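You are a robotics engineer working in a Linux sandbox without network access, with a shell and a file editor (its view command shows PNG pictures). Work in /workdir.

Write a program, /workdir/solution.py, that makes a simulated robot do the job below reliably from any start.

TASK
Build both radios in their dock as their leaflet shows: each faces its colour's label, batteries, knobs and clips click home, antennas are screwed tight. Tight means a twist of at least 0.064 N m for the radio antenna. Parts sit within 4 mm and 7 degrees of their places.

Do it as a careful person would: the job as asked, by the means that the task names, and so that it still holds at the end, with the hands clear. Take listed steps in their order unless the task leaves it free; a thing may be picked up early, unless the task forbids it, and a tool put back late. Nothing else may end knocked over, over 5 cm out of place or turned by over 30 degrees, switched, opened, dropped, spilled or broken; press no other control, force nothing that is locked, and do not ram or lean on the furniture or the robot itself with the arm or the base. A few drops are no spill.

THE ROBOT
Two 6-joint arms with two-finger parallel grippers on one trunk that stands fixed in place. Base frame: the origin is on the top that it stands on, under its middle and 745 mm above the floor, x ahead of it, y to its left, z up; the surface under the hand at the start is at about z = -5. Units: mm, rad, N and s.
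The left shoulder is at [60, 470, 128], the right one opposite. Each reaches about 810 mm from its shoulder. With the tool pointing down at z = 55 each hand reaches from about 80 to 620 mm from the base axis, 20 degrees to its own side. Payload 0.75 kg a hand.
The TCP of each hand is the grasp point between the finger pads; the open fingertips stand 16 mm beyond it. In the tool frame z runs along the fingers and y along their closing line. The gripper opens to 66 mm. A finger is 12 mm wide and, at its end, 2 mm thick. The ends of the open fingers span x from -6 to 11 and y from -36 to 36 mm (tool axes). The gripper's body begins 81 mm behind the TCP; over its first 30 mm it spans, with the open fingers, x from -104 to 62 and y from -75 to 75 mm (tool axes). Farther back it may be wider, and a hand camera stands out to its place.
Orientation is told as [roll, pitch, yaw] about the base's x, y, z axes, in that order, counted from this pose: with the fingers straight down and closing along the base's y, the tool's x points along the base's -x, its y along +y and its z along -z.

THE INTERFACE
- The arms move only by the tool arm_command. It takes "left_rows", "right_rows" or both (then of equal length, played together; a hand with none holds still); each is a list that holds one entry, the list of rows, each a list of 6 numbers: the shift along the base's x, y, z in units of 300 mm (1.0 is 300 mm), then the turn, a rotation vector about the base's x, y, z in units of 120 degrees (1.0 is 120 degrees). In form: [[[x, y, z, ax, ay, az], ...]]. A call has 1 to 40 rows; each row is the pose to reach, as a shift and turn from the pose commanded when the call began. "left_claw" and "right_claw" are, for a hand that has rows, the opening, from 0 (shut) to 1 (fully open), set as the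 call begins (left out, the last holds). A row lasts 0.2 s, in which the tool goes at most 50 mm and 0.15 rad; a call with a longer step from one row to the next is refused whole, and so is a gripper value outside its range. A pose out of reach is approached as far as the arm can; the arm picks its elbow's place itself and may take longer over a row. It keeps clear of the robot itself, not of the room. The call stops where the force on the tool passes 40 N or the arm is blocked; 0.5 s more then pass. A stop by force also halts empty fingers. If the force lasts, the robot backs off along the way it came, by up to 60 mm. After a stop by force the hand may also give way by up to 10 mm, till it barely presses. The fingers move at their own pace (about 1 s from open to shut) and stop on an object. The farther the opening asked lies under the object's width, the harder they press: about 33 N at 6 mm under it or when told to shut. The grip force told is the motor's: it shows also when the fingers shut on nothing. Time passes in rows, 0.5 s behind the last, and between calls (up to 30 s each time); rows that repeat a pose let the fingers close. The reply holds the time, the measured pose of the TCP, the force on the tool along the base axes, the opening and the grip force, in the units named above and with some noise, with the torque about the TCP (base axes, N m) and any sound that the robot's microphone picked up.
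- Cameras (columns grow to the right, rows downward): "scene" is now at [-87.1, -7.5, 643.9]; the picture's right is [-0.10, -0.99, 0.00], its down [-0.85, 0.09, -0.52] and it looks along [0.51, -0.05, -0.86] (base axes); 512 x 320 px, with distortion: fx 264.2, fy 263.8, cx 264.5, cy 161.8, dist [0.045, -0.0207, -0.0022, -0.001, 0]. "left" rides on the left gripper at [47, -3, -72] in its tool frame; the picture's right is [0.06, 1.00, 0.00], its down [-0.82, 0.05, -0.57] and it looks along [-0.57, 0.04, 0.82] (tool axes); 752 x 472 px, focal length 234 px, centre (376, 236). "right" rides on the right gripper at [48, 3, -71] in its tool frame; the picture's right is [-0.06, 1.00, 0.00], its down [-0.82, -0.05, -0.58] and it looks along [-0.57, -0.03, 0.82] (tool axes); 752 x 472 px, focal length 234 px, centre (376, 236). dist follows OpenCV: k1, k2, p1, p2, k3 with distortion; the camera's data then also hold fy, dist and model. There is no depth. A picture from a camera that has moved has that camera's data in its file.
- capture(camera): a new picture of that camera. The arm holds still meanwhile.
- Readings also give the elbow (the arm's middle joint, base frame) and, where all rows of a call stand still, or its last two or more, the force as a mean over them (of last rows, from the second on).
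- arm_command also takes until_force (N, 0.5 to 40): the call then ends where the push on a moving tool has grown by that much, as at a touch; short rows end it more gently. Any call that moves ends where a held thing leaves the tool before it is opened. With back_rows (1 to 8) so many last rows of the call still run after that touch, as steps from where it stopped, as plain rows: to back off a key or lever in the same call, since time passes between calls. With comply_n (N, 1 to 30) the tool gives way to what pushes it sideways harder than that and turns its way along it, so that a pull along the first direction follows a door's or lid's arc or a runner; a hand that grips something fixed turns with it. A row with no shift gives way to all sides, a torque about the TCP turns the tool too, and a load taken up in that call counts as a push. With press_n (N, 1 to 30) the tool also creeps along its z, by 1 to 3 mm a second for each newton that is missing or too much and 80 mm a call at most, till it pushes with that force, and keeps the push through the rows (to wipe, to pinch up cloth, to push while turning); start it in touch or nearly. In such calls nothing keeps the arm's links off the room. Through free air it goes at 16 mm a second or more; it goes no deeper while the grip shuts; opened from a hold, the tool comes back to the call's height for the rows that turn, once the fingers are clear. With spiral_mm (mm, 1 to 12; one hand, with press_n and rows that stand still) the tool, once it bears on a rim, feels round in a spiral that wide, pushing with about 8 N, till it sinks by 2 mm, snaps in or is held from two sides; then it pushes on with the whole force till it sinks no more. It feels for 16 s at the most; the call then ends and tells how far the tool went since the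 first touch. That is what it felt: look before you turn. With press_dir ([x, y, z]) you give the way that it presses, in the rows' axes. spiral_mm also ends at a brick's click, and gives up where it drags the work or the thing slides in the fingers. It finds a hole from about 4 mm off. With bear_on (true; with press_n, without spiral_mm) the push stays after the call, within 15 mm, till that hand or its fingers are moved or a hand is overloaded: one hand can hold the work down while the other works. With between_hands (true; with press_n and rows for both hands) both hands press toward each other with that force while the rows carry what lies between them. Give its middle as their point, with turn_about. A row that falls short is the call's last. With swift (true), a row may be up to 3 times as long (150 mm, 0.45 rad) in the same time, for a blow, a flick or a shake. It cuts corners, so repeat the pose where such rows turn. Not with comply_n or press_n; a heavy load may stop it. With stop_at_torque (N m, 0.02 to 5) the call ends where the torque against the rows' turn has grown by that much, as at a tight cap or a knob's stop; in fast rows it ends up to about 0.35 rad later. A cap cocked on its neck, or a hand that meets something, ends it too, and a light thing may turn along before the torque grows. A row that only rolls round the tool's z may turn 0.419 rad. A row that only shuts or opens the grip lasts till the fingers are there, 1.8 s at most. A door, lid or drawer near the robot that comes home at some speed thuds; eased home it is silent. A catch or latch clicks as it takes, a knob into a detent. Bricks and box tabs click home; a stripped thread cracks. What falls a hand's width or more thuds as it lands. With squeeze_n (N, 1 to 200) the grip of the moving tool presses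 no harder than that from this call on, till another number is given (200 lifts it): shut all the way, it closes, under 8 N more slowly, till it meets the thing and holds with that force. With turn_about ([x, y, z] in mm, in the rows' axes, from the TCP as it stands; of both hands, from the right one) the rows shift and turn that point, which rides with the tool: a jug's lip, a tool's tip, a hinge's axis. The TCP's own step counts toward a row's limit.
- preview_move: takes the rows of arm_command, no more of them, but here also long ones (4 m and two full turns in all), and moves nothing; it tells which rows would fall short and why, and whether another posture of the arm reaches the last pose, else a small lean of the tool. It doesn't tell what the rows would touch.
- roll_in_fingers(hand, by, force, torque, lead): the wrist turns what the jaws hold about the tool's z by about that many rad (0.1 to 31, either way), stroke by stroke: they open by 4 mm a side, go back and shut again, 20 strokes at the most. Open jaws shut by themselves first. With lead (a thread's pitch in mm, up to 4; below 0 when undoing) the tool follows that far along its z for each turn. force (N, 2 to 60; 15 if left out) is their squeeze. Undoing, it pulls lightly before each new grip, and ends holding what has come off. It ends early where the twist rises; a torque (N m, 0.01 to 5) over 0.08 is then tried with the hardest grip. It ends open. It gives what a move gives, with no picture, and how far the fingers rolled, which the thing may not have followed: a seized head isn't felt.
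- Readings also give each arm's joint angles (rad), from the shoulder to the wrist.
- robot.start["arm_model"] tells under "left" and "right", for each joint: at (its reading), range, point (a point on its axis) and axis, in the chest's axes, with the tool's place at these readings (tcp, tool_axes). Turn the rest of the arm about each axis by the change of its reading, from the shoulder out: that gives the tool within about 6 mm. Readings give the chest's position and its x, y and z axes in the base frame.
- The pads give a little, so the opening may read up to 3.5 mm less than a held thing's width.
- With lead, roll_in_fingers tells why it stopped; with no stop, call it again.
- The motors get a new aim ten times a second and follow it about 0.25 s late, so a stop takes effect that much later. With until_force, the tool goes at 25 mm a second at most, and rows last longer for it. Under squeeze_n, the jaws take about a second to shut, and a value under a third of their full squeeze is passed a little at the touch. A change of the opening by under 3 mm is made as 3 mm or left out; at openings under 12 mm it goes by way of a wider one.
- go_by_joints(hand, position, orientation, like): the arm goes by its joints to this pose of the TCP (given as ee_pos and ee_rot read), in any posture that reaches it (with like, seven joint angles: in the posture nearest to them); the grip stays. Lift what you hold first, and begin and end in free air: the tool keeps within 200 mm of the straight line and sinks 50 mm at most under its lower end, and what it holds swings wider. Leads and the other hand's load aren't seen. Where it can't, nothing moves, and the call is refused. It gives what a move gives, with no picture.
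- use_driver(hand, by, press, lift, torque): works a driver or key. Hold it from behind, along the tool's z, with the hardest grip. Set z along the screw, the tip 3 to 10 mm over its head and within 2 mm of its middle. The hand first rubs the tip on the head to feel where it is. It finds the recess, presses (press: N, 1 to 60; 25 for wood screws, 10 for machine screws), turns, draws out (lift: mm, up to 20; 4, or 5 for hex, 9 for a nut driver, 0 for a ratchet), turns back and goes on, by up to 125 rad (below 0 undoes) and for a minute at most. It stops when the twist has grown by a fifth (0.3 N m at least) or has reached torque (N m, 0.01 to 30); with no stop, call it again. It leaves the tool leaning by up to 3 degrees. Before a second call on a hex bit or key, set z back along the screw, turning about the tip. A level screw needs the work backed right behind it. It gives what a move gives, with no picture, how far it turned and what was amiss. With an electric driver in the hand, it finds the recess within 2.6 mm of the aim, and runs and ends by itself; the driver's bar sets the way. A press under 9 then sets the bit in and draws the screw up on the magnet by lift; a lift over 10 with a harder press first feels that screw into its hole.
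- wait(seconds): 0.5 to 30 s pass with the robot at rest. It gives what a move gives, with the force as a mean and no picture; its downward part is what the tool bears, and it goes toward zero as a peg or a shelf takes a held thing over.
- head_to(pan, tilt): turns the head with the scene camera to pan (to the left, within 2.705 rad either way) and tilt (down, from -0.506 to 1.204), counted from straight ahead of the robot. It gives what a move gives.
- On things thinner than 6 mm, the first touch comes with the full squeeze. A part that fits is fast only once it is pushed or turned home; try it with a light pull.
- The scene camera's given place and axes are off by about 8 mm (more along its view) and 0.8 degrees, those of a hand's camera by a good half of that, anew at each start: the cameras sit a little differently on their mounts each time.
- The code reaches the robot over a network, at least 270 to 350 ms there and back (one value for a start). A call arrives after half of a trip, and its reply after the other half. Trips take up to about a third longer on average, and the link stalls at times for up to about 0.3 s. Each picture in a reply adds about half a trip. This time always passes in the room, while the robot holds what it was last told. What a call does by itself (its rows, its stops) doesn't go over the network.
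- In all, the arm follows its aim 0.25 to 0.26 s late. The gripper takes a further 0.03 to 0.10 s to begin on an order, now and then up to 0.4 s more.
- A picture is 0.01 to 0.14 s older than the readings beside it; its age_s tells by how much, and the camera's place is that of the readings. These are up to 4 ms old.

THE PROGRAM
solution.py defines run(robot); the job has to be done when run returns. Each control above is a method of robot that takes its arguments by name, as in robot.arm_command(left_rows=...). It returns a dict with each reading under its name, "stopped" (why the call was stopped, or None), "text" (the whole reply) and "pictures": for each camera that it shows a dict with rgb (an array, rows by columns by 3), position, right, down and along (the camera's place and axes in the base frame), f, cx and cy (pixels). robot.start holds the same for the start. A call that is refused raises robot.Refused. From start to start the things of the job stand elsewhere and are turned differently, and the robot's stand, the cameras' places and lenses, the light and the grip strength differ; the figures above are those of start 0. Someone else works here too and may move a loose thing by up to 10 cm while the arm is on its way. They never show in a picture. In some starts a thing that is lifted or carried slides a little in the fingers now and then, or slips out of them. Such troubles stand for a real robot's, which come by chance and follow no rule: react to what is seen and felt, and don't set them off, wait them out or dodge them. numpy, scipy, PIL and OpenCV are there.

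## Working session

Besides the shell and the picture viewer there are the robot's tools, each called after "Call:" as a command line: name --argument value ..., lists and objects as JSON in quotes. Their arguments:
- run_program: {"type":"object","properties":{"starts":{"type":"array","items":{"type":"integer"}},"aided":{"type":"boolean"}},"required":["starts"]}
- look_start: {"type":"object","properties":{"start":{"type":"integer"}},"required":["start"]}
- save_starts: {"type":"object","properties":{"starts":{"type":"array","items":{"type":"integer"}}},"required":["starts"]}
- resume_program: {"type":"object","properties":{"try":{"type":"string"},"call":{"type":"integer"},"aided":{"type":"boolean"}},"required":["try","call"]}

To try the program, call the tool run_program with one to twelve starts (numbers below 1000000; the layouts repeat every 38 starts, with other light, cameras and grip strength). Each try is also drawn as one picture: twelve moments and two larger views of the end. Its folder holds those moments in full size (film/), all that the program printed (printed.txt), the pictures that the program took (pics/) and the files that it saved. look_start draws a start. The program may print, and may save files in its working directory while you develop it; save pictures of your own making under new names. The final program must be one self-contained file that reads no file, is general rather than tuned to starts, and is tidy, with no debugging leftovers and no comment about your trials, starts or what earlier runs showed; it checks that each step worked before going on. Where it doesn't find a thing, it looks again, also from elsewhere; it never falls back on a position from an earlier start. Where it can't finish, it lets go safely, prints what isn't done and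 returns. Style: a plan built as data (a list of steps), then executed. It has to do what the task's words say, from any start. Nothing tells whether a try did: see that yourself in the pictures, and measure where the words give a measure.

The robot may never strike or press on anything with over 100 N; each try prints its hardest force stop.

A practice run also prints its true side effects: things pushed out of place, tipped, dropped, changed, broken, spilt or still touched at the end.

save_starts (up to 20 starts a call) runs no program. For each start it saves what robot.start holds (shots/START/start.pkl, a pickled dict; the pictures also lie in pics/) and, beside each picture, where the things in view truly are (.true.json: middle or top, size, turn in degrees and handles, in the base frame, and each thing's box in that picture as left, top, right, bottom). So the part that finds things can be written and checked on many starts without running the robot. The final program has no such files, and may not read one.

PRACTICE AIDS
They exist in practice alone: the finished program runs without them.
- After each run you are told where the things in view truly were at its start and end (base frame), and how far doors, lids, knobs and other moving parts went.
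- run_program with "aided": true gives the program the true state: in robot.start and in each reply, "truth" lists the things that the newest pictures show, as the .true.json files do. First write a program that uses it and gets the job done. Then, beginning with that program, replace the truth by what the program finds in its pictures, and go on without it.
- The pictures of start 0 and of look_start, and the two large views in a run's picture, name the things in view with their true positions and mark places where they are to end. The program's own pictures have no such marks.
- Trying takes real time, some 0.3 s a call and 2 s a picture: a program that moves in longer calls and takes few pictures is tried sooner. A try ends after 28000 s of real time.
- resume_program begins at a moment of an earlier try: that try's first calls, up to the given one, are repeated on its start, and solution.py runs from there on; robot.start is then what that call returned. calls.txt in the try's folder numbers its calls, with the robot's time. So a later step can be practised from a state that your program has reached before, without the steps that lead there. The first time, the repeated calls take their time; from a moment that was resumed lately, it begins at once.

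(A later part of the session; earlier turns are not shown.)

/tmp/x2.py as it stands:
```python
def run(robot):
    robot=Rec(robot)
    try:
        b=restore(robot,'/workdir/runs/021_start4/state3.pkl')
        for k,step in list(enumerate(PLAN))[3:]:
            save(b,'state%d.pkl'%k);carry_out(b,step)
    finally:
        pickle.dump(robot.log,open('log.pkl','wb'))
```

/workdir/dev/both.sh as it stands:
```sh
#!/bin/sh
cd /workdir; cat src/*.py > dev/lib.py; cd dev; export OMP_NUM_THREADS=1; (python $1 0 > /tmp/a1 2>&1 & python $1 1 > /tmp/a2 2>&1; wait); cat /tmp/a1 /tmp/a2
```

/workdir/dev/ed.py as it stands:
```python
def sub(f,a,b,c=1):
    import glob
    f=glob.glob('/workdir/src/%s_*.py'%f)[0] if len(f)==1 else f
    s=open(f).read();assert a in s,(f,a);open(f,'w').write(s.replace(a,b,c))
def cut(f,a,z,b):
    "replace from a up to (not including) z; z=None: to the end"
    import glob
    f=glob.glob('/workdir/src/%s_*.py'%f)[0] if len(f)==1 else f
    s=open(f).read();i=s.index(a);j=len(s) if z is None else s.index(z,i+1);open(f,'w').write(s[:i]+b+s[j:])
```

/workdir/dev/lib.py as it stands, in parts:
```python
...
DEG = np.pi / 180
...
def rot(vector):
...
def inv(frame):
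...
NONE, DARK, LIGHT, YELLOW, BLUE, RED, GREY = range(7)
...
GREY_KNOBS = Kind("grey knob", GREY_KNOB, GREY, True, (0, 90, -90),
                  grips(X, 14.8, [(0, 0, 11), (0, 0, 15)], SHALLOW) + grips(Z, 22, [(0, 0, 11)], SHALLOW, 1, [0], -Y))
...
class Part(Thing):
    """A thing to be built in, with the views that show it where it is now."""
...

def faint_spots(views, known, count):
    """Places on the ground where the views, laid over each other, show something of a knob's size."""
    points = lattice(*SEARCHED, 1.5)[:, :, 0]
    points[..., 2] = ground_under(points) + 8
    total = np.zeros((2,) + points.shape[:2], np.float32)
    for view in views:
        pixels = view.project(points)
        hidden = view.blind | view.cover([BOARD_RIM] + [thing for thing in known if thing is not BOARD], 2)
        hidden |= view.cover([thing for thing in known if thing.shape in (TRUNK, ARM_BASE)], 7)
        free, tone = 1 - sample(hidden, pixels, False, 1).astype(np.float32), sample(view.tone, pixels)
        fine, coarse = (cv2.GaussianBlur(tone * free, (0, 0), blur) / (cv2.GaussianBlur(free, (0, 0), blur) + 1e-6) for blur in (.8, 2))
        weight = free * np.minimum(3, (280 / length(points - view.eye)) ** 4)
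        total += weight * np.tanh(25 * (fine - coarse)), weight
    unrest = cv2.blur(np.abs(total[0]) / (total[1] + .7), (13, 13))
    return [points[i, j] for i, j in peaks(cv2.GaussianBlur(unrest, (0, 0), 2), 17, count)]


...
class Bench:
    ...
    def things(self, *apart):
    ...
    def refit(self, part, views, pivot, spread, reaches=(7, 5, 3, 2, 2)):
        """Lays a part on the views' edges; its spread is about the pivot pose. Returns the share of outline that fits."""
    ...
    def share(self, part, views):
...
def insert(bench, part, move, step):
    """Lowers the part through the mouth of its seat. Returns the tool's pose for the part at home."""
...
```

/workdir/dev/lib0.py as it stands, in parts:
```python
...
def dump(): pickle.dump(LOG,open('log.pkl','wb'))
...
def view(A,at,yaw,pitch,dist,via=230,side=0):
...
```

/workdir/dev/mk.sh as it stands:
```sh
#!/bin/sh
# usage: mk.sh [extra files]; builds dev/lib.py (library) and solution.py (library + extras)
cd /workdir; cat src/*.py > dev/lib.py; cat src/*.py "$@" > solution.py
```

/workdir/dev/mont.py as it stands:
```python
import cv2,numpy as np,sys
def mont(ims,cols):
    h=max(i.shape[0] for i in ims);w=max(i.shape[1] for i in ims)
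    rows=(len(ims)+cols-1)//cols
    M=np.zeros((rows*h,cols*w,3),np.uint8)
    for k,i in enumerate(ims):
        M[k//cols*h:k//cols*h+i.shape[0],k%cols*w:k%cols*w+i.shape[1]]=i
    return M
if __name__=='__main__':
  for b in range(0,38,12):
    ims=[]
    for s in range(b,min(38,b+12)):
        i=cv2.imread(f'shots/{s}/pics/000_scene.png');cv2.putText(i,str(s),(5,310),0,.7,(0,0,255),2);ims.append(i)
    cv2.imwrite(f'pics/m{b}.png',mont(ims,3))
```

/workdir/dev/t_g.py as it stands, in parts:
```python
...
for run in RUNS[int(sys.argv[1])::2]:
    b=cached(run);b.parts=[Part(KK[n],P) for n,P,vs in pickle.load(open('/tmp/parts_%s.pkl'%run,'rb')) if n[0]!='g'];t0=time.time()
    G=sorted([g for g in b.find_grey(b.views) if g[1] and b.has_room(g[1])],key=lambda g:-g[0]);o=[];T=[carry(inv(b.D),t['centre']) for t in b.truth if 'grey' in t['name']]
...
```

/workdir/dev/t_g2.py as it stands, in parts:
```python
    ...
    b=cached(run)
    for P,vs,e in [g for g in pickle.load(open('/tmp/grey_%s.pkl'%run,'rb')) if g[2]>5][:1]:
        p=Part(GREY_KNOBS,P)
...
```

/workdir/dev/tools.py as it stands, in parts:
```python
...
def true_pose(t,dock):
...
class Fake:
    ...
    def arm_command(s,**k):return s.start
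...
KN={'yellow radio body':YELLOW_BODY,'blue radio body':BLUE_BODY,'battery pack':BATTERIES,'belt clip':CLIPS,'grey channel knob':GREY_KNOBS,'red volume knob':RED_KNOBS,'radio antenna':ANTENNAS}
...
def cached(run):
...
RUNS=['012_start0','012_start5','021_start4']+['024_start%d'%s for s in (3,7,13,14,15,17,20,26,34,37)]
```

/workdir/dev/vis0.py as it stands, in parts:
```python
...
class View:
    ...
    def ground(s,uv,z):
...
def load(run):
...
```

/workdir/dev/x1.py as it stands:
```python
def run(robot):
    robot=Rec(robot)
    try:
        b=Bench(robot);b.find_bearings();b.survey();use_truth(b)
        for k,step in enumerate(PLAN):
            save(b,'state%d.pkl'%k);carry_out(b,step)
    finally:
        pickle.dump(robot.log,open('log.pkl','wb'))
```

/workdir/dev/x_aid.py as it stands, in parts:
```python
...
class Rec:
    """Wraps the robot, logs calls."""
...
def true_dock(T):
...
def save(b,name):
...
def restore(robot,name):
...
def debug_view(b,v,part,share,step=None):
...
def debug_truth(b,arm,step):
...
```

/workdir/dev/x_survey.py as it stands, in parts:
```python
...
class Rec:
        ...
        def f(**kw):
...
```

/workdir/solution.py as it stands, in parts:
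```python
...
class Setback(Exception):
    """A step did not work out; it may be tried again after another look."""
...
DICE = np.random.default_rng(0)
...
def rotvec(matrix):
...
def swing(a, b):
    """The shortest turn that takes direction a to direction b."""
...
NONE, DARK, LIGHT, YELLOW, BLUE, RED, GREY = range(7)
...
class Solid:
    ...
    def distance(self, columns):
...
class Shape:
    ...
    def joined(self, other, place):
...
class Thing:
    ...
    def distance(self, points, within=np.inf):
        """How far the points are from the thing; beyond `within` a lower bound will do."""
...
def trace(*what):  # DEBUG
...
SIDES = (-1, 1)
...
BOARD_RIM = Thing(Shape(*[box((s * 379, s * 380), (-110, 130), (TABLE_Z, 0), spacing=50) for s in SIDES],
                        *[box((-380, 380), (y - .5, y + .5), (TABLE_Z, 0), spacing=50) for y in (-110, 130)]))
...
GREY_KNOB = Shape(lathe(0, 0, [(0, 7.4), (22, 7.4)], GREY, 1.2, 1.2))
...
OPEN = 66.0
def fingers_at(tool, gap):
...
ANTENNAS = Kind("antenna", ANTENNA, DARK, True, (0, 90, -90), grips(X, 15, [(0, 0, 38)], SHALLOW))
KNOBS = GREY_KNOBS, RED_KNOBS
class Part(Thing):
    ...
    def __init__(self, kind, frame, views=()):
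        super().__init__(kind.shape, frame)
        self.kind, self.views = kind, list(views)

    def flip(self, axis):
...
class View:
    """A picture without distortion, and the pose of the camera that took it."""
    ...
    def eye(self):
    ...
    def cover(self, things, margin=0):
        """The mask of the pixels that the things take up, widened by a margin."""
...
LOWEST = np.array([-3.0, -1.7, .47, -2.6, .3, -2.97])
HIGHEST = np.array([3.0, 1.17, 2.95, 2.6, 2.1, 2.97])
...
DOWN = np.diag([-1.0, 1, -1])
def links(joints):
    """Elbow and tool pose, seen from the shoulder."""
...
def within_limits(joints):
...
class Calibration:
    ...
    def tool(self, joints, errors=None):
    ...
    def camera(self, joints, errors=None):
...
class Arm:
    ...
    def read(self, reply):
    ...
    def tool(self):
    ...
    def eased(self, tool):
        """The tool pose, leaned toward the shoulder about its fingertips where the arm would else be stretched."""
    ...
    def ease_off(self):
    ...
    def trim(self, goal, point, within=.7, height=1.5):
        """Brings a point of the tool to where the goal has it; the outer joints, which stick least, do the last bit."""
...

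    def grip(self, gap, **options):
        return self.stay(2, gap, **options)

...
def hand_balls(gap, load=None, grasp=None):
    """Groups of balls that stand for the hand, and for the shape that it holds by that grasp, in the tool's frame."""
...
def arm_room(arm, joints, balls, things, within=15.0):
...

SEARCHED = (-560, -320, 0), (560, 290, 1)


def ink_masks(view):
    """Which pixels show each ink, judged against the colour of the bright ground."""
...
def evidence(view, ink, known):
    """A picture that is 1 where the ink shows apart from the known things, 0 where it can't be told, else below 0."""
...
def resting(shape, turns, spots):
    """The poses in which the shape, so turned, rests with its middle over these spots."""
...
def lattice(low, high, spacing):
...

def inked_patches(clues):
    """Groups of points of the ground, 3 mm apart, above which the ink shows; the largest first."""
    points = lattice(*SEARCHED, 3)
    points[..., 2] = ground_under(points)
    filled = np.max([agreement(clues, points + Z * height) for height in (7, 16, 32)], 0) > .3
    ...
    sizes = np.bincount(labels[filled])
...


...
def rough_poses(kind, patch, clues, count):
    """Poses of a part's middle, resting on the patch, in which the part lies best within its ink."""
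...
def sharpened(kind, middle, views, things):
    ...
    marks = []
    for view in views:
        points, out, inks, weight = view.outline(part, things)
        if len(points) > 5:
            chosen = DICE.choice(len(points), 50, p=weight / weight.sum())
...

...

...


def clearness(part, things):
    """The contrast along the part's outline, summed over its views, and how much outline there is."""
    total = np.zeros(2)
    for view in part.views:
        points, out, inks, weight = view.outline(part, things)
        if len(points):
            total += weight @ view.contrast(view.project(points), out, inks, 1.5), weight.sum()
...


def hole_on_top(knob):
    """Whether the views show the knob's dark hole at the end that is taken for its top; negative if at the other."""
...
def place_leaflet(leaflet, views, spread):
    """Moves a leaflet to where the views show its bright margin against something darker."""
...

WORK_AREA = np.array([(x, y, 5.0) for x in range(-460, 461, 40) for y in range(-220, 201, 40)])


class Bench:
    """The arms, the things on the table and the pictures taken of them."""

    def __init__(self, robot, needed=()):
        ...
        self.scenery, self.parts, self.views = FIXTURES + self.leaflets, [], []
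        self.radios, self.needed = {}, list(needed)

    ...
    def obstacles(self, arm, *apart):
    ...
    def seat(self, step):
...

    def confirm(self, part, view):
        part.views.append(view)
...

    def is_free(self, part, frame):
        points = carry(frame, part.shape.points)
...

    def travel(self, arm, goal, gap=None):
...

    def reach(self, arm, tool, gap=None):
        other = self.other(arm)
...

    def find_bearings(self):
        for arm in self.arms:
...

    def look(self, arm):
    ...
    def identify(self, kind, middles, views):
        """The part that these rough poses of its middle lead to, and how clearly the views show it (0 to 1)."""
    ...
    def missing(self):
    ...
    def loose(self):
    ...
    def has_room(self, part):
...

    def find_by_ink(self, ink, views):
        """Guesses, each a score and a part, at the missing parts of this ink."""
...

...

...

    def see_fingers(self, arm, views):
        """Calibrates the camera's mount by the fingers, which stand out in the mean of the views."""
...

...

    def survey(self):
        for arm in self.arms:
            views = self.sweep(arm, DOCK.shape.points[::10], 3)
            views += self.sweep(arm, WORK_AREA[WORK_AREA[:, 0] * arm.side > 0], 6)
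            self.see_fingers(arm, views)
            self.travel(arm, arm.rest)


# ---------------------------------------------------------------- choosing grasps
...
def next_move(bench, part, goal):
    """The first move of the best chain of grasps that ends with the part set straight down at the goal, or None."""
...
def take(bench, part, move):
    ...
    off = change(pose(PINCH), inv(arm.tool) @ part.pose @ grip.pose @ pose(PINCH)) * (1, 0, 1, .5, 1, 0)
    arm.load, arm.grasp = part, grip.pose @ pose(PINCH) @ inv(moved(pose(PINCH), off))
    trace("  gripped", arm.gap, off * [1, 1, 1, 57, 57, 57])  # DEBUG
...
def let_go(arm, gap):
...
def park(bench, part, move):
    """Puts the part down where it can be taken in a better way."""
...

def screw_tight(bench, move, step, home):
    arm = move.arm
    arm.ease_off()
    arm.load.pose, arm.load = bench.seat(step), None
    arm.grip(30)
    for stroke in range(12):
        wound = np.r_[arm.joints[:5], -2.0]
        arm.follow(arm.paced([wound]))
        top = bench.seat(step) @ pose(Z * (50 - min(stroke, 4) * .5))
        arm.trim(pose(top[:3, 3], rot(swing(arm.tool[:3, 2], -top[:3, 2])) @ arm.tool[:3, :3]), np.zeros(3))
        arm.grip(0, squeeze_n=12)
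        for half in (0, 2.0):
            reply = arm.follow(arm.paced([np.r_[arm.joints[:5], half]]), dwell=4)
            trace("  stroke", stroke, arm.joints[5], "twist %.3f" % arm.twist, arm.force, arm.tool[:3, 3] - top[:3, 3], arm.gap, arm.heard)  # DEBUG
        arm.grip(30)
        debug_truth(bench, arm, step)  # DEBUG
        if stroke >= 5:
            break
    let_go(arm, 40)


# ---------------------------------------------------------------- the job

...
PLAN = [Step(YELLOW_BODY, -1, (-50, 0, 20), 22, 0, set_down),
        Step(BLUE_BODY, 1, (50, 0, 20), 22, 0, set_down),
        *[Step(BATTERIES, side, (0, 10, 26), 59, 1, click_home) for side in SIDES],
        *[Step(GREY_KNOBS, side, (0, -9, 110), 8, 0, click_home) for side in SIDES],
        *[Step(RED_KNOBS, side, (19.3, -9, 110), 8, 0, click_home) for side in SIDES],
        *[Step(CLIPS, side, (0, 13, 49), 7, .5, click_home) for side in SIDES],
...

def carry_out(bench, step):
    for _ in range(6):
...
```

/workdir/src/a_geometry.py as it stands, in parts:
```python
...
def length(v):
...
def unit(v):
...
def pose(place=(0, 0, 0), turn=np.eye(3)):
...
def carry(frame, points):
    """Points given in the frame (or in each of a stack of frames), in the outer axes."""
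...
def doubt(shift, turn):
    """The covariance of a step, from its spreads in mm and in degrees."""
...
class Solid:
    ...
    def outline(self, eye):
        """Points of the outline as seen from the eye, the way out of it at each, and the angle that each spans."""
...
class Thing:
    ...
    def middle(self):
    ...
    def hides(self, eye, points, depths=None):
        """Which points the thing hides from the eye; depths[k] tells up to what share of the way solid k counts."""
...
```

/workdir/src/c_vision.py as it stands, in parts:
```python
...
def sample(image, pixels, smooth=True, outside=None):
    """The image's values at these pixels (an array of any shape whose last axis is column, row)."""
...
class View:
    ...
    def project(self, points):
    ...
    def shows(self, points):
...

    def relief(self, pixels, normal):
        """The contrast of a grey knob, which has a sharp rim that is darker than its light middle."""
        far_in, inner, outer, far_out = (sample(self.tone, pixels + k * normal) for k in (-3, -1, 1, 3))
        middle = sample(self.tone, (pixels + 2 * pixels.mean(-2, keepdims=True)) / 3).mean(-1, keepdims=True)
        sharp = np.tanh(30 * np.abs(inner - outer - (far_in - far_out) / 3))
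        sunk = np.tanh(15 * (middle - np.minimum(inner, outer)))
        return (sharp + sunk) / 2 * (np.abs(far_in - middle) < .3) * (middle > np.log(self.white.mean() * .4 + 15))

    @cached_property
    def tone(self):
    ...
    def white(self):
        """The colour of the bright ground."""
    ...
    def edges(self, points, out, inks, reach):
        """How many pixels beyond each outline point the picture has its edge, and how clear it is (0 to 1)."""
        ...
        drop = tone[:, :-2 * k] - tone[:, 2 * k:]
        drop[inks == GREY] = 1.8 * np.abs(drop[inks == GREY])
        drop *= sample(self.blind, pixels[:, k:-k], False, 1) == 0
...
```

```bash
cd /workdir/dev && cat > t_g3.py <<'EOF'
from tools import *
KK={k.name:k for k in KN.values()};D=[]
for run in RUNS:
    b=cached(run);b.parts=[Part(KK[n],P) for n,P,vs in pickle.load(open('/tmp/parts_%s.pkl'%run,'rb')) if n[0]!='g']
    C=[(Part(GREY_KNOBS,P,[b.views[k] for k in vs]),0) for P,vs,e in pickle.load(open('/tmp/grey_%s.pkl'%run,'rb')) if e>8]
    for t in b.truth:
        if 'grey' in t['name']:
            spot=carry(inv(b.D),t['centre']);near=[view for view in sorted(b.views,key=lambda view:length(view.eye-spot)) if view.shows(spot) and not any(th.hides(view.eye,spot[None]) for th in b.things())][:6]
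            best=[]
            for h in ([0] if t['tilt'] in(0,90,180) else range(0,360,20)):
                p=Part(GREY_KNOBS,pose(spot,rot(Z*h*DEG))@pose(-spot)@true_pose(t,b.D),near);best.append((b.refit(p,near,pose(p.middle),doubt(1,1.5),(3,2,2)),p))
            C.append((max(best,key=lambda x:x[0])[1],1))
    for p,y in C:
        rows=[]
        for v in p.views:
            pts,out,inks,w=v.outline(p,b.things())
            if len(pts)>5:
                px=v.project(pts);n=unit((out@v.pose[:3,:3])[:,:2]);c=v.project(p.middle[None])
                rows.append(dict(T=np.stack([sample(v.tone,px+k*n) for k in range(-6,7)],1),w=w,mid=sample(v.tone,(px+2*c)/3),white=np.log(v.white.mean()+15),e=v.edges(pts,out,inks,3),out=out@p.pose[:3,:3]))
        if rows:D.append((run,y,rows,b.share(p,p.views)))
pickle.dump(D,open('/tmp/gd.pkl','wb'))
EOF
python t_g3.py; cat > t_g4.py <<'EOF'
import pickle,numpy as np
np.set_printoptions(precision=2,suppress=True,linewidth=220)
D=pickle.load(open('/tmp/gd.pkl','rb'));y=np.array([d[1] for d in D])>0
def wm(f):return np.array([sum((r['w']*f(r)).sum() for r in d[2])/(sum(r['w'].sum() for r in d[2])+4) for d in D])
def rep(n,s):
    t=np.sort(s[y]);f=np.sort(s[~y])[::-1];print(n,'true',t[[0,1,2,3,6,13,-1]],'false',f[[0,1,2,5,10,20,50]],'rank sum',sum((f>x).sum() for x in t))
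T=lambda r,k:r['T'][:,6+k]
sh=np.array([d[3] for d in D]);rep('share',sh)
rep('mid',wm(lambda r:r['mid'].mean()-r['white']));rep('-mid',-wm(lambda r:r['mid'].mean()-r['white']))
e=lambda r:T(r,-1)-T(r,1)-(T(r,-3)-T(r,3))/3
for g in(15,30,60):rep('sharp%d'%g,wm(lambda r:np.tanh(g*abs(e(r)))))
rep('uni',wm(lambda r:abs(T(r,-3)-r['mid'].mean())<.2))
rep('sunk',wm(lambda r:np.tanh(15*(r['mid'].mean()-np.minimum(T(r,-1),T(r,1))))))
rep('sunk2',wm(lambda r:r['mid'].mean()-np.minimum(T(r,-2),T(r,2))>-.02))
rep('halo',wm(lambda r:np.tanh(30*(T(r,6)-T(r,3)))))
gate=lambda r:(r['mid'].mean()-r['white']>-.9)*(abs(T(r,-3)-r['mid'].mean())<.3)
sup=lambda r:np.clip(1.8-abs(r['e'][0]),0,1)*(r['e'][1]>.1)
peak=lambda r:np.tanh(40*np.maximum(abs(T(r,-1)-T(r,1))-np.maximum(abs(T(r,-4)-T(r,-2)),abs(T(r,4)-T(r,2))),-.01))
rep('peak',wm(peak));rep('peak*gate',wm(lambda r:peak(r)*gate(r)))
rep('share*gate',wm(lambda r:sup(r)*gate(r)))
rep('share*gate*s2',wm(lambda r:sup(r)*gate(r)*(r['mid'].mean()-np.minimum(T(r,-2),T(r,2))>-.03)))
for a in(.2,.4,.7):
  rep('+halo',wm(lambda r:gate(r)*(sup(r)*(r['mid'].mean()-np.minimum(T(r,-2),T(r,2))>-.03)+a*np.tanh(60*(T(r,6)-T(r,3))))))
  rep('sharp+halo',wm(lambda r:gate(r)*(np.tanh(50*abs(e(r)))*(r['mid'].mean()-np.minimum(T(r,-2),T(r,2))>-.03)+a*np.tanh(60*(T(r,6)-T(r,3))))))
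EOF
python t_g4.py
```

```text
share true [0.3  0.3  0.38 0.52 0.62 0.84 0.98] false [0.79 0.73 0.68 0.61 0.58 0.53 0.44] rank sum 354
mid true [-0.63 -0.44 -0.41 -0.34 -0.33 -0.28 -0.14] false [ 0.09  0.09  0.08  0.07  0.05  0.03 -0.08] rank sum 3738
-mid true [0.14 0.16 0.19 0.2  0.22 0.29 0.63] false [0.86 0.72 0.69 0.67 0.6  0.5  0.37] rank sum 1982
sharp15 true [0.29 0.35 0.4  0.41 0.48 0.61 0.82] false [0.64 0.61 0.59 0.57 0.51 0.45 0.34] rank sum 314
sharp30 true [0.43 0.49 0.56 0.58 0.66 0.77 0.91] false [0.7  0.68 0.67 0.65 0.6  0.55 0.48] rank sum 182
sharp60 true [0.58 0.63 0.7  0.73 0.79 0.86 0.95] false [0.79 0.75 0.75 0.73 0.69 0.66 0.59] rank sum 109
uni true [0.45 0.51 0.65 0.67 0.69 0.78 0.94] false [0.95 0.95 0.95 0.95 0.95 0.95 0.94] rank sum 4593
sunk true [-0.3  -0.12 -0.1   0.03  0.14  0.4   0.9 ] false [0.84 0.81 0.81 0.77 0.68 0.65 0.55] rank sum 3018
sunk2 true [0.42 0.58 0.59 0.6  0.64 0.77 0.96] false [0.95 0.95 0.95 0.95 0.95 0.94 0.91] rank sum 3373
halo true [0.39 0.41 0.46 0.46 0.52 0.61 0.81] false [0.82 0.77 0.75 0.64 0.55 0.47 0.27] rank sum 258
peak true [-0.21 -0.18 -0.05  0.12  0.17  0.43  0.89] false [0.64 0.58 0.54 0.49 0.43 0.29 0.1 ] rank sum 848
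peak*gate true [-0.21 -0.18 -0.05  0.12  0.17  0.36  0.81] false [0.64 0.58 0.54 0.49 0.43 0.28 0.1 ] rank sum 903
share*gate true [0.24 0.29 0.34 0.46 0.52 0.66 0.89] false [0.71 0.64 0.59 0.56 0.53 0.46 0.37] rank sum 371
share*gate*s2 true [0.17 0.19 0.23 0.3  0.4  0.57 0.77] false [0.71 0.64 0.59 0.55 0.51 0.42 0.34] rank sum 738
+halo true [0.3  0.33 0.4  0.44 0.52 0.66 0.9 ] false [0.8  0.75 0.66 0.6  0.56 0.47 0.35] rank sum 318
sharp+halo true [0.43 0.49 0.54 0.54 0.63 0.69 0.94] false [0.81 0.79 0.77 0.73 0.72 0.62 0.51] rank sum 481
+halo true [0.43 0.47 0.57 0.58 0.62 0.77 1.06] false [0.9  0.86 0.77 0.68 0.65 0.56 0.38] rank sum 199
sharp+halo true [0.56 0.62 0.63 0.64 0.73 0.82 1.06] false [0.91 0.9  0.88 0.86 0.81 0.69 0.56] rank sum 319
+halo true [0.62 0.68 0.73 0.77 0.82 0.93 1.31] false [1.05 1.03 0.94 0.85 0.74 0.69 0.48] rank sum 138
sharp+halo true [0.75 0.75 0.8  0.82 0.89 1.02 1.3 ] false [1.07 1.07 1.06 1.02 0.95 0.8  0.65] rank sum 223
```

```bash
cd /workdir/dev && sed -i '/^sh=np.array/,$d' t_g4.py && cat >> t_g4.py <<'EOF'
e=lambda r:T(r,-1)-T(r,1)-(T(r,-3)-T(r,3))/3
mid=wm(lambda r:r['mid'].mean()-r['white']);sh=np.array([d[3] for d in D])
for g in(30,60):
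  for h in(30,80):
    for a,b in((6,3),(6,2),(5,3)):
      S=wm(lambda r:np.tanh(g*abs(e(r))));H=wm(lambda r:np.tanh(h*(T(r,a)-T(r,b))))
      rep((g,h,a,b),(S+.5*H)/1.5)
S=wm(lambda r:np.tanh(60*abs(e(r))));H=wm(lambda r:np.tanh(80*(T(r,6)-T(r,3))))
rep('gate',(S+.5*H)/1.5*(mid>-.8)*(mid<-.03));rep('+sh',(S+.5*H+.3*sh)/1.8)
U=wm(lambda r:abs(T(r,-3)-r['mid'].mean())<.4);rep('uni',(S+.5*H+.3*U)/1.8)
for s,d in sorted(zip((S+.5*H)/1.5,D),key=lambda x:-x[0])[18:34]:print(d[0][9:],d[1],round(s,2),round(d[3],2),len(d[2]),end='; ')
EOF
python t_g4.py
```

```text
(30, 30, 6, 3) true [0.51 0.54 0.6  0.6  0.65 0.68 0.87] false [0.66 0.65 0.62 0.61 0.58 0.51 0.4 ] rank sum 56
(30, 30, 6, 2) true [0.54 0.56 0.61 0.61 0.66 0.69 0.88] false [0.64 0.64 0.63 0.61 0.58 0.51 0.4 ] rank sum 41
(30, 30, 5, 3) true [0.5  0.52 0.58 0.58 0.61 0.65 0.83] false [0.64 0.62 0.61 0.59 0.55 0.48 0.38] rank sum 63
(30, 80, 6, 3) true [0.55 0.58 0.62 0.63 0.67 0.72 0.9 ] false [0.67 0.67 0.64 0.62 0.6  0.52 0.42] rank sum 43
(30, 80, 6, 2) true [0.57 0.59 0.62 0.63 0.68 0.72 0.91] false [0.66 0.65 0.64 0.61 0.59 0.53 0.41] rank sum 31
(30, 80, 5, 3) true [0.55 0.56 0.61 0.62 0.66 0.7  0.88] false [0.66 0.65 0.63 0.61 0.59 0.51 0.41] rank sum 43
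(60, 30, 6, 3) true [0.61 0.64 0.69 0.69 0.73 0.75 0.9 ] false [0.74 0.7  0.69 0.66 0.64 0.59 0.47] rank sum 39
(60, 30, 6, 2) true [0.64 0.66 0.7  0.7  0.74 0.75 0.91] false [0.73 0.7  0.7  0.67 0.63 0.58 0.46] rank sum 23
(60, 30, 5, 3) true [0.59 0.62 0.67 0.67 0.7  0.71 0.86] false [0.72 0.67 0.67 0.64 0.62 0.57 0.45] rank sum 42
(60, 80, 6, 3) true [0.64 0.68 0.71 0.72 0.75 0.78 0.93] false [0.75 0.72 0.7  0.68 0.66 0.62 0.48] rank sum 26
(60, 80, 6, 2) true [0.66 0.69 0.71 0.72 0.76 0.78 0.94] false [0.73 0.72 0.7  0.68 0.65 0.6  0.48] rank sum 18
(60, 80, 5, 3) true [0.64 0.66 0.7  0.71 0.73 0.76 0.92] false [0.74 0.71 0.7  0.67 0.65 0.6  0.47] rank sum 26
gate true [0.64 0.68 0.71 0.72 0.75 0.78 0.93] false [0.75 0.72 0.7  0.68 0.65 0.57 0.45] rank sum 23
+sh true [0.6  0.61 0.64 0.71 0.75 0.78 0.94] false [0.72 0.69 0.68 0.66 0.63 0.59 0.47] rank sum 44
uni true [0.69 0.72 0.73 0.76 0.78 0.8  0.93] false [0.76 0.76 0.73 0.7  0.69 0.65 0.55] rank sum 14
14 1 0.76 0.84 6; 26 1 0.75 0.55 6; 13 0 0.75 0.55 5; 0 1 0.75 0.87 6; 3 1 0.75 0.52 5; 17 0 0.72 0.53 5; 4 1 0.72 0.71 6; 37 1 0.71 0.3 6; 7 0 0.7 0.47 5; 13 0 0.7 0.55 5; 4 0 0.7 0.42 5; 34 0 0.68 0.59 4; 20 1 0.68 0.3 6; 5 0 0.67 0.45 5; 0 0 0.67 0.47 4; 0 0 0.66 0.53 5; 
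```

```bash
cd /workdir/dev && cat > /tmp/e1.py <<'EOF'
import sys;sys.path.insert(0,'/workdir/dev')
from ed import *
cut('c','    def relief','    @cached_property','''    def relief(self, pixels, normal):
        """The contrast of a grey knob: it has a sharp rim, a shadow all round and an even tone."""
        far_in, inner, outer, shade, far_out, clear = (sample(self.tone, pixels + k * normal) for k in (-3, -1, 1, 2, 3, 6))
        middle = sample(self.tone, (pixels + 2 * pixels.mean(-2, keepdims=True)) / 3).mean(-1, keepdims=True)
        sharp = np.tanh(60 * np.abs(inner - outer - (far_in - far_out) / 3))
        return .67 * sharp + .33 * np.tanh(80 * (clear - shade)) - .3 * (np.abs(far_in - middle) > .4)

''')
sub('c','1.8 * np.abs(drop[inks == GREY])','2.6 * np.abs(drop[inks == GREY])')
EOF
python /tmp/e1.py; sh both.sh t_g.py
```

```text
012_start0 ['78/75 e2', '78/53 e4', '64/49 e249', '62/50 e301', '60/61 e550'] 11.3
021_start4 ['72/93 e0', '70/69 e1', '66/59 e297', '58/24 e152', '56/55 e187'] 11.5
024_start7 ['75/60 e3', '75/70 e1', '69/47 e51', '69/41 e573', '56/48 e74'] 12.6
024_start14 ['75/62 e2', '71/66 e3', '63/55 e221', '63/58 e208', '62/45 e88'] 13.4
024_start17 ['88/98 e1', '75/91 e2', '69/56 e131', '66/64 e189', '60/57 e93'] 13.4
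024_start26 ['81/80 e2', '74/73 e0', '70/45 e154', '64/40 e404', '62/35 e364'] 12.1
024_start37 ['74/61 e0', '71/60 e1', '67/48 e216', '61/42 e79', '60/45 e250'] 12.6
012_start5 ['80/62 e1', '72/56 e40', '71/91 e0', '61/46 e381', '57/63 e206'] 10.5
024_start3 ['87/98 e1', '71/51 e0', '60/62 e89', '57/37 e310', '56/43 e355'] 10.8
024_start13 ['75/81 e1', '71/46 e3', '67/59 e257', '66/64 e260', '64/46 e324'] 13.1
024_start15 ['78/91 e1', '73/77 e1', '68/43 e110', '65/51 e243', '60/55 e224'] 13.0
024_start20 ['82/97 e0', '74/79 e0', '67/63 e241', '63/44 e215', '51/34 e218'] 14.9
024_start34 ['86/99 e0', '70/65 e1', '59/62 e123', '57/52 e244', '57/42 e278'] 13.8
```

```bash
cd /workdir/dev && cat > /tmp/e1.py <<'EOF'
import sys;sys.path.insert(0,'/workdir/dev')
from ed import *
sub('f','SEARCHED = (-560, -320, 0), (560, 290, 1)\n\n\n','')
sub('f','def inked_patches(clues):','def inked_patches(clues, area):')
sub('f','lattice(*SEARCHED, 3)','lattice(*area, 3)')
sub('f','def faint_spots(views, known, count):','def faint_spots(views, known, area):')
sub('f','lattice(*SEARCHED, 1.5)','lattice(*area, 1.5)')
sub('f','17, count)]','17, int(np.sqrt(unrest.size) / 30) + 1)]')
cut('g','WORK_AREA','class Bench','''TABLE_AREA = (-560, -320, 0), (560, 290, 1)
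HOLDERS = {ANTENNAS: [pose((s * 345, 70, 0)) for s in SIDES]}


def around(spot, reach):
    return (spot[0] - reach, spot[1] - reach, 0), (spot[0] + reach, spot[1] + reach, 1)


''')
cut('g','    def confirm','    def is_free','''    def forget(self, part):
        self.parts.remove(part)
        self.last_seen[part.kind], self.views = part.middle, []

    def confirm(self, part, view):
        """Brings a part's pose up to date by a new view; a part that is not there any more is forgotten."""
        part.views = part.views[:4] + [view]
        self.refit(part, part.views, pose(part.middle), doubt((2, 2, .3), (.7, .7, 4)), (10, 7, 5, 3, 2, 2))
        (contrast, amount), share = clearness(part, [view], self.things()), self.share(part, [view])
        debug_view(self, view, part, share)  # DEBUG
        trace("  confirm", float(contrast / (amount + .01)), float(amount), float(hole_on_top(part)) if part.kind in KNOBS else "")  # DEBUG
        if amount > 8 and (share < .4 or contrast < (.55 if part.kind is GREY_KNOBS else .35) * amount):
            self.forget(part)
            raise Setback("the %s is not where it was" % part.kind.name)
        if part.kind in KNOBS and hole_on_top(part) > .05:
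            part.flip(X)
            raise Setback("the %s lies the other way round" % part.kind.name)

''')
sub('g','self.radios, self.needed = {}, list(needed)','self.radios, self.needed, self.last_seen = {}, list(needed), {}')
sub('f','def clearness(part, things):','def clearness(part, views, things):')
sub('f','summed over its views','summed over the views')
sub('f','''    for view in part.views:
        points, out, inks, weight = view.outline(part, things)
        if len(points):''','''    for view in views:
        points, out, inks, weight = view.outline(part, things)
        if len(points):''')
sub('g','clearness(part, things)','clearness(part, views, things)',2)
cut('g','    def find_by_ink','    def see_fingers','''    def find_by_ink(self, ink, area):
        """Guesses, each a score and a part, at the missing parts of this ink."""
        clues = [(view, evidence(view, ink, self.things())) for view in self.views]
        for patch in inked_patches(clues, area):
            def worth(clue):
                told = sample(clue[1], clue[0].project(patch + 15 * Z), True, 0) != 0
                return told.mean() / length(clue[0].eye - patch.mean(0)) ** 2

            near, guesses = sorted(clues, key=worth, reverse=True)[:8], [(0, None)]
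            for kind in self.missing():
                if kind.ink == ink and 9 * len(patch) > kind.footprint / 3 and guesses[-1][0] < .7:
                    middles = [holder @ pose(kind.shape.middle) for holder in HOLDERS.get(kind, []) * 2
                               if length(patch - holder[:3, 3]).min() < 15]
                    guesses.append(self.identify(kind, middles + rough_poses(kind, patch, near, 10), [view for view, _ in near[:6]]))
            yield max(guesses, key=lambda guess: guess[0])

    def find_grey(self, area):
        """Guesses at the grey knobs, which hardly differ from the ground."""
        turns = [rot(Z * heading * DEG) @ rot(X * 90 * DEG) for heading in range(0, 180, 20)] + [np.eye(3)]
        for spot in faint_spots(self.views, self.things(), area):
            near = [view for view in sorted(self.views, key=lambda view: length(view.eye - spot))
                    if view.shows(spot) and not any(thing.hides(view.eye, spot[None]) for thing in self.things())][:6]
            middles = resting(GREY_KNOB, np.array(turns), spot) @ pose(GREY_KNOB.middle)
            if BOARD_RIM.distance(spot * (1, 1, 0)) < 15:
                middles = [*middles, *[pose(spot * (1, 1, 0) + Z, rot(Z * heading * DEG) @ rot(X * tilt * DEG))
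                                       for tilt in (55, 90) for heading in range(0, 360 if tilt < 90 else 180, 30)]]
            yield self.identify(GREY_KNOBS, middles, near)

    def detect(self, area):
        """Looks for the missing parts in the views at hand; clear finds are taken first, as they may hide others."""
        for ink, least in [*itertools.product((YELLOW, BLUE, RED, DARK), (.6, .45)), (GREY, .66)]:
            if any(kind.ink == ink for kind in self.missing()):
                guesses = self.find_grey(area) if ink == GREY else self.find_by_ink(ink, area)
                for score, part in sorted(guesses, key=lambda guess: -guess[0]):
                    if part:  # DEBUG
                        part.score = score, self.share(part, part.views)  # DEBUG
                        debug_guess(self, part, score > least and part.kind in self.missing() and self.has_room(part))  # DEBUG
                    if score > least and part.kind in self.missing() and self.has_room(part):
                        self.parts.append(part.flip(X) if part.kind in KNOBS and hole_on_top(part) > 0 else part)
                        part.doubtful = (ink == GREY or score < .6 or self.share(part, part.views) < .84
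                                         or (part.kind in KNOBS and hole_on_top(part) > -.2))

    def viewpoints(self, arm, points, lowest):
        """Free postures from which the hand's camera looks down on the points, and how well each shows each point."""
        low, high = points.min(0) - 120, points.max(0) + 120
        lean = rot(DICE.normal(size=(2000, 3)) * (.25, .25, 0))
        tools = pose(DICE.uniform((*low[:2], lowest), (*high[:2], 215), (2000, 3)),
                     lean @ rot(Z * DICE.uniform(-np.pi, np.pi, (2000, 1))) @ DOWN)
        joints = arm.model.joints(tools[lean[:, 2, 2] > .87])
        joints = np.vstack([joints[within_limits(joints)], arm.rest])
        room = arm_room(arm, joints, hand_balls(OPEN), self.obstacles(arm), 35)
        joints = joints[room >= room.max()]
        probe = View(self.robot.start["pictures"][arm.name], arm.mount)
        probe.blind = probe.cover(fingers_at(np.eye(4), OPEN), 25)
        probe.blind[:30] = probe.blind[:, :60] = probe.blind[:, -60:] = 1
        cameras = arm.model.camera(joints)
        nearness = np.minimum(1, (lowest + 90) / length(points - cameras[:, None, :3, 3]))
        return joints, probe.shows(carry(arm.mount @ inv(cameras), points)) * nearness ** 3

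    def tour(self, arm, joints, worth, count):
        """Looks from those of the postures that together show the most."""
        seen, views = np.zeros(worth.shape[1]), []
        for _ in range(count):
            novelty = np.min([length(joints - view.joints) for view in views] + [np.ones(len(joints))], 0)
            best = np.argmax(novelty * (worth / (.5 + seen) ** 2).sum(1))
            seen += worth[best]
            self.make_room(arm)
            self.travel(arm, joints[best], OPEN)
            views.append(self.look(arm))
        return views

    def sweep(self, arm, area, count, lowest=190):
        return self.tour(arm, *self.viewpoints(arm, lattice(*area, 40).reshape(-1, 3), lowest), count)

    def inspect(self, part):
        """Looks at a doubtful part from close by and from several sides, and makes it out anew."""
        arm, spot, things = self.arms[int(part.middle[0] > 0)], part.middle, self.things(part)
        joints, worth = self.viewpoints(arm, spot[None], 85)
        best = np.argsort(-worth[:, 0])[:120]
        eyes = arm.model.camera(joints[best])[:, :3, 3]
        free = np.array([[not any(thing.hides(eye, spot[None]) for thing in things)] for eye in eyes])
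        facing = unit(eyes - spot) @ part.pose[:3, :3] * (.7, .7, 1.3)
        self.tour(arm, joints[best], worth[best] * free * np.maximum(np.c_[facing, -facing], 0) ** 2, 3)
        self.parts.remove(part)
        known = len(self.parts)
        self.views = list({*self.views, *part.views})
        self.detect(around(spot, part.shape.radius + 15))
        for found in self.parts[known:]:
            found.doubtful = False

    def get(self, kind, side):
        """A loose part of this kind, if possible on this side; looks for one if none is known for sure."""
        searches = 0
        for _ in range(12):
            parts = [part for part in self.loose() if part.kind is kind]
            if parts:
                part = max(parts, key=lambda part: part.middle[0] * side)
                if not part.doubtful:
                    return part
                self.inspect(part)
            elif kind in self.last_seen:
                spot = self.last_seen.pop(kind)
                self.sweep(self.arms[int(spot[0] > 0)], around(spot, 121), 5, 150)
                self.detect(around(spot, 230))
            elif searches < 3:
                searches += 1
                self.views = []
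                for arm in self.arms:
                    self.sweep(arm, around((arm.side * 260, -10), 261), 6 + 2 * searches, 170)
                self.detect(TABLE_AREA)
        raise Setback("no %s was found" % kind.name)

''')
cut('g','    def survey',None,'''    def survey(self):
        for arm in self.arms:
            views = self.sweep(arm, around((0, 0), 61), 3) + self.sweep(arm, around((arm.side * 240, -10), 221), 7)
            self.see_fingers(arm, views)
        for leaflet in self.leaflets:
            place_leaflet(leaflet, self.views)
        self.detect(TABLE_AREA)
''')
cut('g','    def reach','    def find_bearings','''    def make_room(self, arm):
        other = self.other(arm)
        if np.abs(other.joints - other.rest).max() > .1:
            self.travel(other, other.rest)

    def reach(self, arm, tool, gap=None):
        self.make_room(arm)
        self.travel(arm, np.clip(arm.model.joints(arm.eased(tool)), LOWEST - .05, HIGHEST + .05), gap)

''')
sub('g','self.views = list({*self.views, *part.views})','self.views += [view for view in part.views if view not in self.views]')
sub('b','self.kind, self.views = kind, list(views)','self.kind, self.views, self.doubtful = kind, list(views), False')
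sub('i','''    arm.load, arm.grasp = part, grip''','''    bench.views = []
    arm.load, arm.grasp = part, grip''')
sub('d','''    def grip(self''','''    def roll(self, angle, pace, **options):
        """Turns the hand about its own axis, by so many rad a row."""
        axis, count = links(self.joints + self.lead)[1][:3, 2], int(abs(angle) / pace) + 1
        turns = rotvec(rot(np.minimum(np.arange(1, count + 3) / count, 1)[:, None] * angle * axis))
        rows = np.c_[0 * turns, turns / (120 * DEG)]
        return self.read(self.robot.arm_command(**{self.name + "_rows": [rows.tolist()]}, **options))

    def grip(self''')
cut('i','def screw_tight',None,'''def screw_tight(bench, move, step, home):
    arm, rolled = move.arm, 0
    arm.ease_off()
    arm.load.pose, arm.load = bench.seat(step), None
    span = 2.7 if arm.joints[4] < 1.75 else 2.0
    for stroke in range(12):
        arm.grip(28)
        arm.roll(-span - arm.joints[5], .35)
        top = bench.seat(step) @ pose(Z * 49)
        upright = pose(top[:3, 3], rot(swing(arm.tool[:3, 2], -top[:3, 2])) @ arm.tool[:3, :3])
        view = bench.look(arm)
        arm.trim(arm.model.camera(arm.joints) @ inv(view.pose) @ upright, Z * 12, .9)
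        arm.grip(0, squeeze_n=22)
        before = arm.joints[5]
        reply = arm.roll(2 * span, .25, stop_at_torque=.085)
        rolled += arm.joints[5] - before
        trace("  stroke", stroke, rolled, "twist %.3f" % arm.twist, reply["stopped"], arm.force, arm.tool[:3, 3] - top[:3, 3], arm.gap, arm.heard)  # DEBUG
        debug_truth(bench, arm, step)  # DEBUG
        if stroke >= 5:
            break
    let_go(arm, 40)
''')
cut('j','def carry_out',None,'''def check_seated(bench, arm, part, step):
    """Looks whether the part sits in its place, and counts it as built in."""
    view, host = bench.look(arm), bench.radios.get(step.side)
    if host:
        bench.refit(host, [view], host.pose, doubt((1, 1, .2), (.5, .5, 1.5)))
    part.pose = bench.seat(step)
    share = bench.refit(part, [view], part.pose, doubt((1, 1, 1 if host else .1), 1))
    debug_view(bench, view, part, share)  # DEBUG
    (host or part).views = [view]
    bench.needed.remove(step.kind)
    if host:
        host.shape = host.shape.joined(part.shape, step.seat)
        bench.parts.remove(part)
    else:
        bench.radios[step.side] = part


def attempt(bench, step):
    part = bench.get(step.kind, step.side)
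    for _ in range(6):
        move = next_move(bench, part, bench.seat(step))
        if move is None:
            raise Setback("there is no way to take the " + step.kind.name)
        trace("==", step.kind.name, step.side, move.arm.name, float(move.cost), "last" if move.last else move.end[:3, 3], move.end[:3, 2], "lean", [round(np.arccos(-.99999 * (f @ move.grip.pose)[2, 2]) / DEG) for f in (move.start, move.end)], move.grip[1:])  # DEBUG
        take(bench, part, move)
        if move.last:
            move.arm.heard = ""
            step.fasten(bench, move, step, insert(bench, part, move, step))
            return check_seated(bench, move.arm, part, step)
        park(bench, part, move)
    raise Setback("the %s could not be turned the right way" % step.kind.name)


def recover(bench):
    """Frees the hands after a setback and takes them up out of the way."""
    for arm in bench.arms:
        if arm.load:
            part = arm.load
            let_go(arm, min(arm.gap + 14, OPEN))
            bench.forget(part)


def carry_out(bench, step):
    """Does one step, with new attempts after setbacks. Returns what went wrong at last, or None."""
    for _ in range(2):
        try:
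            return attempt(bench, step)
        except (Setback, bench.robot.Refused) as setback:
            trouble = str(setback)
            trace("!!", trouble)  # DEBUG
            recover(bench)
    return trouble
''')
open('/workdir/dev/x_aid.py','a').write('''def debug_guess(b,p,ok):
    if not hasattr(b,'D'):
        T=[t for n,kw,o in b.robot.log for t in o.get('truth') or []]
        if T:b.D=true_dock(T)
    o=['  found' if ok else '     rejected',p.kind.name,p.middle,'%.2f/%.2f'%p.score,'tilt %.0f'%(np.arccos(p.pose[2,2]*.99999)/DEG)]+(['hole %.2f'%hole_on_top(p)] if p.kind in KNOBS else [])
    T=[t for n,kw,r in b.robot.log[-60:] for t in r.get('truth') or [] if KN.get(t['name']) is p.kind]
    if T:o+=['err %.1f'%min(length(carry(inv(b.D),t['centre'])-p.middle) for t in T)]
    if ok or p.score[0]>.6:trace(*o)
''')
open('/workdir/dev/x1.py','w').write('''def steps(b,k0):
    import time
    for k,step in list(enumerate(PLAN))[k0:]:
        trace('cpu',time.process_time());save(b,'state%d.pkl'%k);r=carry_out(b,step)
        if r:print('FAILED',k,r);break
def run(robot):
    robot=Rec(robot)
    try:
        if RESUME:steps(restore(robot,'/workdir/runs/%s/state%d.pkl'%RESUME),RESUME[1])
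        else:b=Bench(robot,[s.kind for s in PLAN]);b.find_bearings();b.survey();steps(b,0)
    finally:
        pickle.dump(robot.log,open('log.pkl','wb'))
RESUME=None
''')
EOF
python /tmp/e1.py; cat x2.py; cat > rs.sh <<'EOF'
#!/bin/sh
# rs.sh RUN K: builds a solution.py that resumes from that state
cd /workdir; echo "RESUME=('$1',$2)" > /tmp/x2.py; sh dev/mk.sh dev/x_aid.py dev/x1.py /tmp/x2.py $3; grep "state$2.pkl" runs/$1/trace.txt
EOF
cd ..; sh dev/mk.sh dev/x_aid.py dev/x1.py; python -c "import solution"; df -h /workdir | tail -1; du -sh runs
```

```text
def run(robot):
    robot=Rec(robot)
    try:
        b=restore(robot,'/workdir/runs/RUN/stateK.pkl')
        for k,step in list(enumerate(PLAN))[K:]:
            save(b,'state%d.pkl'%k);carry_out(b,step)
    finally:
        pickle.dump(robot.log,open('log.pkl','wb'))
/dev/vda        252G  4.5G   77G   6% /
2.1G	runs
```

Call:
run_program --starts '[5,2]' --aided true

```text
start 5: the program ran to its end; ended at 1123 s after 511 calls; force stops 0; side effects: none; picture: runs/025_start5/film.png
truly, at the start (base frame, mm): yellow radio body middle [437.0, 197.0, 62.0], turned -18.0 degrees; blue radio body middle [361.0, -205.0, 62.0], turned 43.0 degrees; battery pack middle [400.0, -39.0, 11.0], turned -42.0 degrees; grey channel knob middle [431.0, 271.0, 10.0], turned 45.0 degrees; red volume knob middle [190.0, 152.0, 0.0], turned -94.0 degrees; belt clip middle [416.0, 80.0, 7.0], turned 33.0 degrees; radio antenna middle [404.0, 329.0, 46.0], turned -97.0 degrees; battery pack middle [347.0, -315.0, 42.0], turned 40.0 degrees; grey channel knob middle [156.0, -344.0, 10.0], turned -26.0 degrees; red volume knob middle [385.0, 9.0, 12.0], turned -61.0 degrees; belt clip middle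 [270.0, -362.0, 7.0], turned 111.0 degrees; radio antenna middle [321.0, -356.0, 46.0], turned -97.0 degrees; radio leaflet middle [549.0, -313.0, 126.0], turned -93.0 degrees; sauce pump leaflet middle [632.0, 180.0, 126.0], turned -97.0 degrees
truly, at the end (base frame, mm): yellow radio body middle [298.0, 46.0, 82.0], turned -97.0 degrees; blue radio body middle [287.0, -53.0, 82.0], turned -97.0 degrees; grey channel knob middle [289.0, 46.0, 144.0], turned 156.0 degrees; red volume knob middle [287.0, 28.0, 142.0], turned -25.0 degrees; belt clip middle [311.0, 44.0, 107.0], turned -98.0 degrees; radio antenna middle [404.0, 329.0, 46.0], turned -97.0 degrees; battery pack middle [297.0, -54.0, 88.0], turned -97.0 degrees; grey channel knob middle [278.0, -53.0, 144.0], turned -68.0 degrees; red volume knob middle [275.0, -72.0, 142.0], turned -153.0 degrees; belt clip middle [300.0, -55.0, 107.0], turned -98.0 degrees; radio antenna middle [321.0, -356.0, 46.0], turned -97.0 degrees; twin radio dock middle [293.0, -5.0, 24.0], turned -97.0 degrees; radio leaflet middle [549.0, -313.0, 126.0], turned -93.0 degrees; white parts board middle [303.0, -6.0, 29.0], turned -97.0 degrees
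FAILED 10 there is no way to take the antenna

start 2: the program ran to its end; ended at 669 s after 257 calls; force stops 0; side effects: none; picture: runs/025_start2/film.png
truly, at the start (base frame, mm): yellow radio body middle [289.0, 203.0, 61.0], turned -27.0 degrees; blue radio body middle [155.0, -353.0, 61.0], turned 8.0 degrees; battery pack middle [215.0, 166.0, 10.0], turned 59.0 degrees; grey channel knob middle [345.0, 349.0, 9.0], turned 141.0 degrees; red volume knob middle [191.0, 296.0, 1.0], turned 44.0 degrees; belt clip middle [315.0, 276.0, 6.0], turned 90.0 degrees; radio antenna middle [382.0, 318.0, 45.0], turned -95.0 degrees; battery pack middle [240.0, -175.0, 10.0], turned -31.0 degrees; grey channel knob middle [196.0, -29.0, 9.0], turned -127.0 degrees; red volume knob middle [373.0, -319.0, 11.0], turned -33.0 degrees; belt clip middle [404.0, -183.0, 4.0], turned 159.0 degrees; radio antenna middle [322.0, -370.0, 45.0], turned -95.0 degrees; radio leaflet middle [558.0, -287.0, 125.0], turned -93.0 degrees; sauce pump leaflet middle [614.0, 177.0, 125.0], turned -95.0 degrees
truly, at the end (base frame, mm): yellow radio body middle [286.0, 31.0, 81.0], turned -95.0 degrees; blue radio body middle [277.0, -69.0, 81.0], turned -96.0 degrees; battery pack middle [296.0, 30.0, 87.0], turned -95.0 degrees; grey channel knob middle [226.0, 163.0, 13.0], turned -157.0 degrees; belt clip middle [315.0, 276.0, 6.0], turned 90.0 degrees; radio antenna middle [382.0, 318.0, 45.0], turned -95.0 degrees; battery pack middle [288.0, -70.0, 87.0], turned -96.0 degrees; grey channel knob middle [196.0, -29.0, 9.0], turned -127.0 degrees; red volume knob middle [373.0, -319.0, 11.0], turned -33.0 degrees; belt clip middle [405.0, -183.0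, 3.0], turned 159.0 degrees; radio antenna middle [322.0, -370.0, 45.0], turned -95.0 degrees; twin radio dock middle [282.0, -20.0, 23.0], turned -95.0 degrees; white parts board middle [292.0, -21.0, 28.0], turned -95.0 degrees; radio leaflet middle [558.0, -287.0, 125.0], turned -93.0 degrees
FAILED 4 the grey knob is not where it was
```

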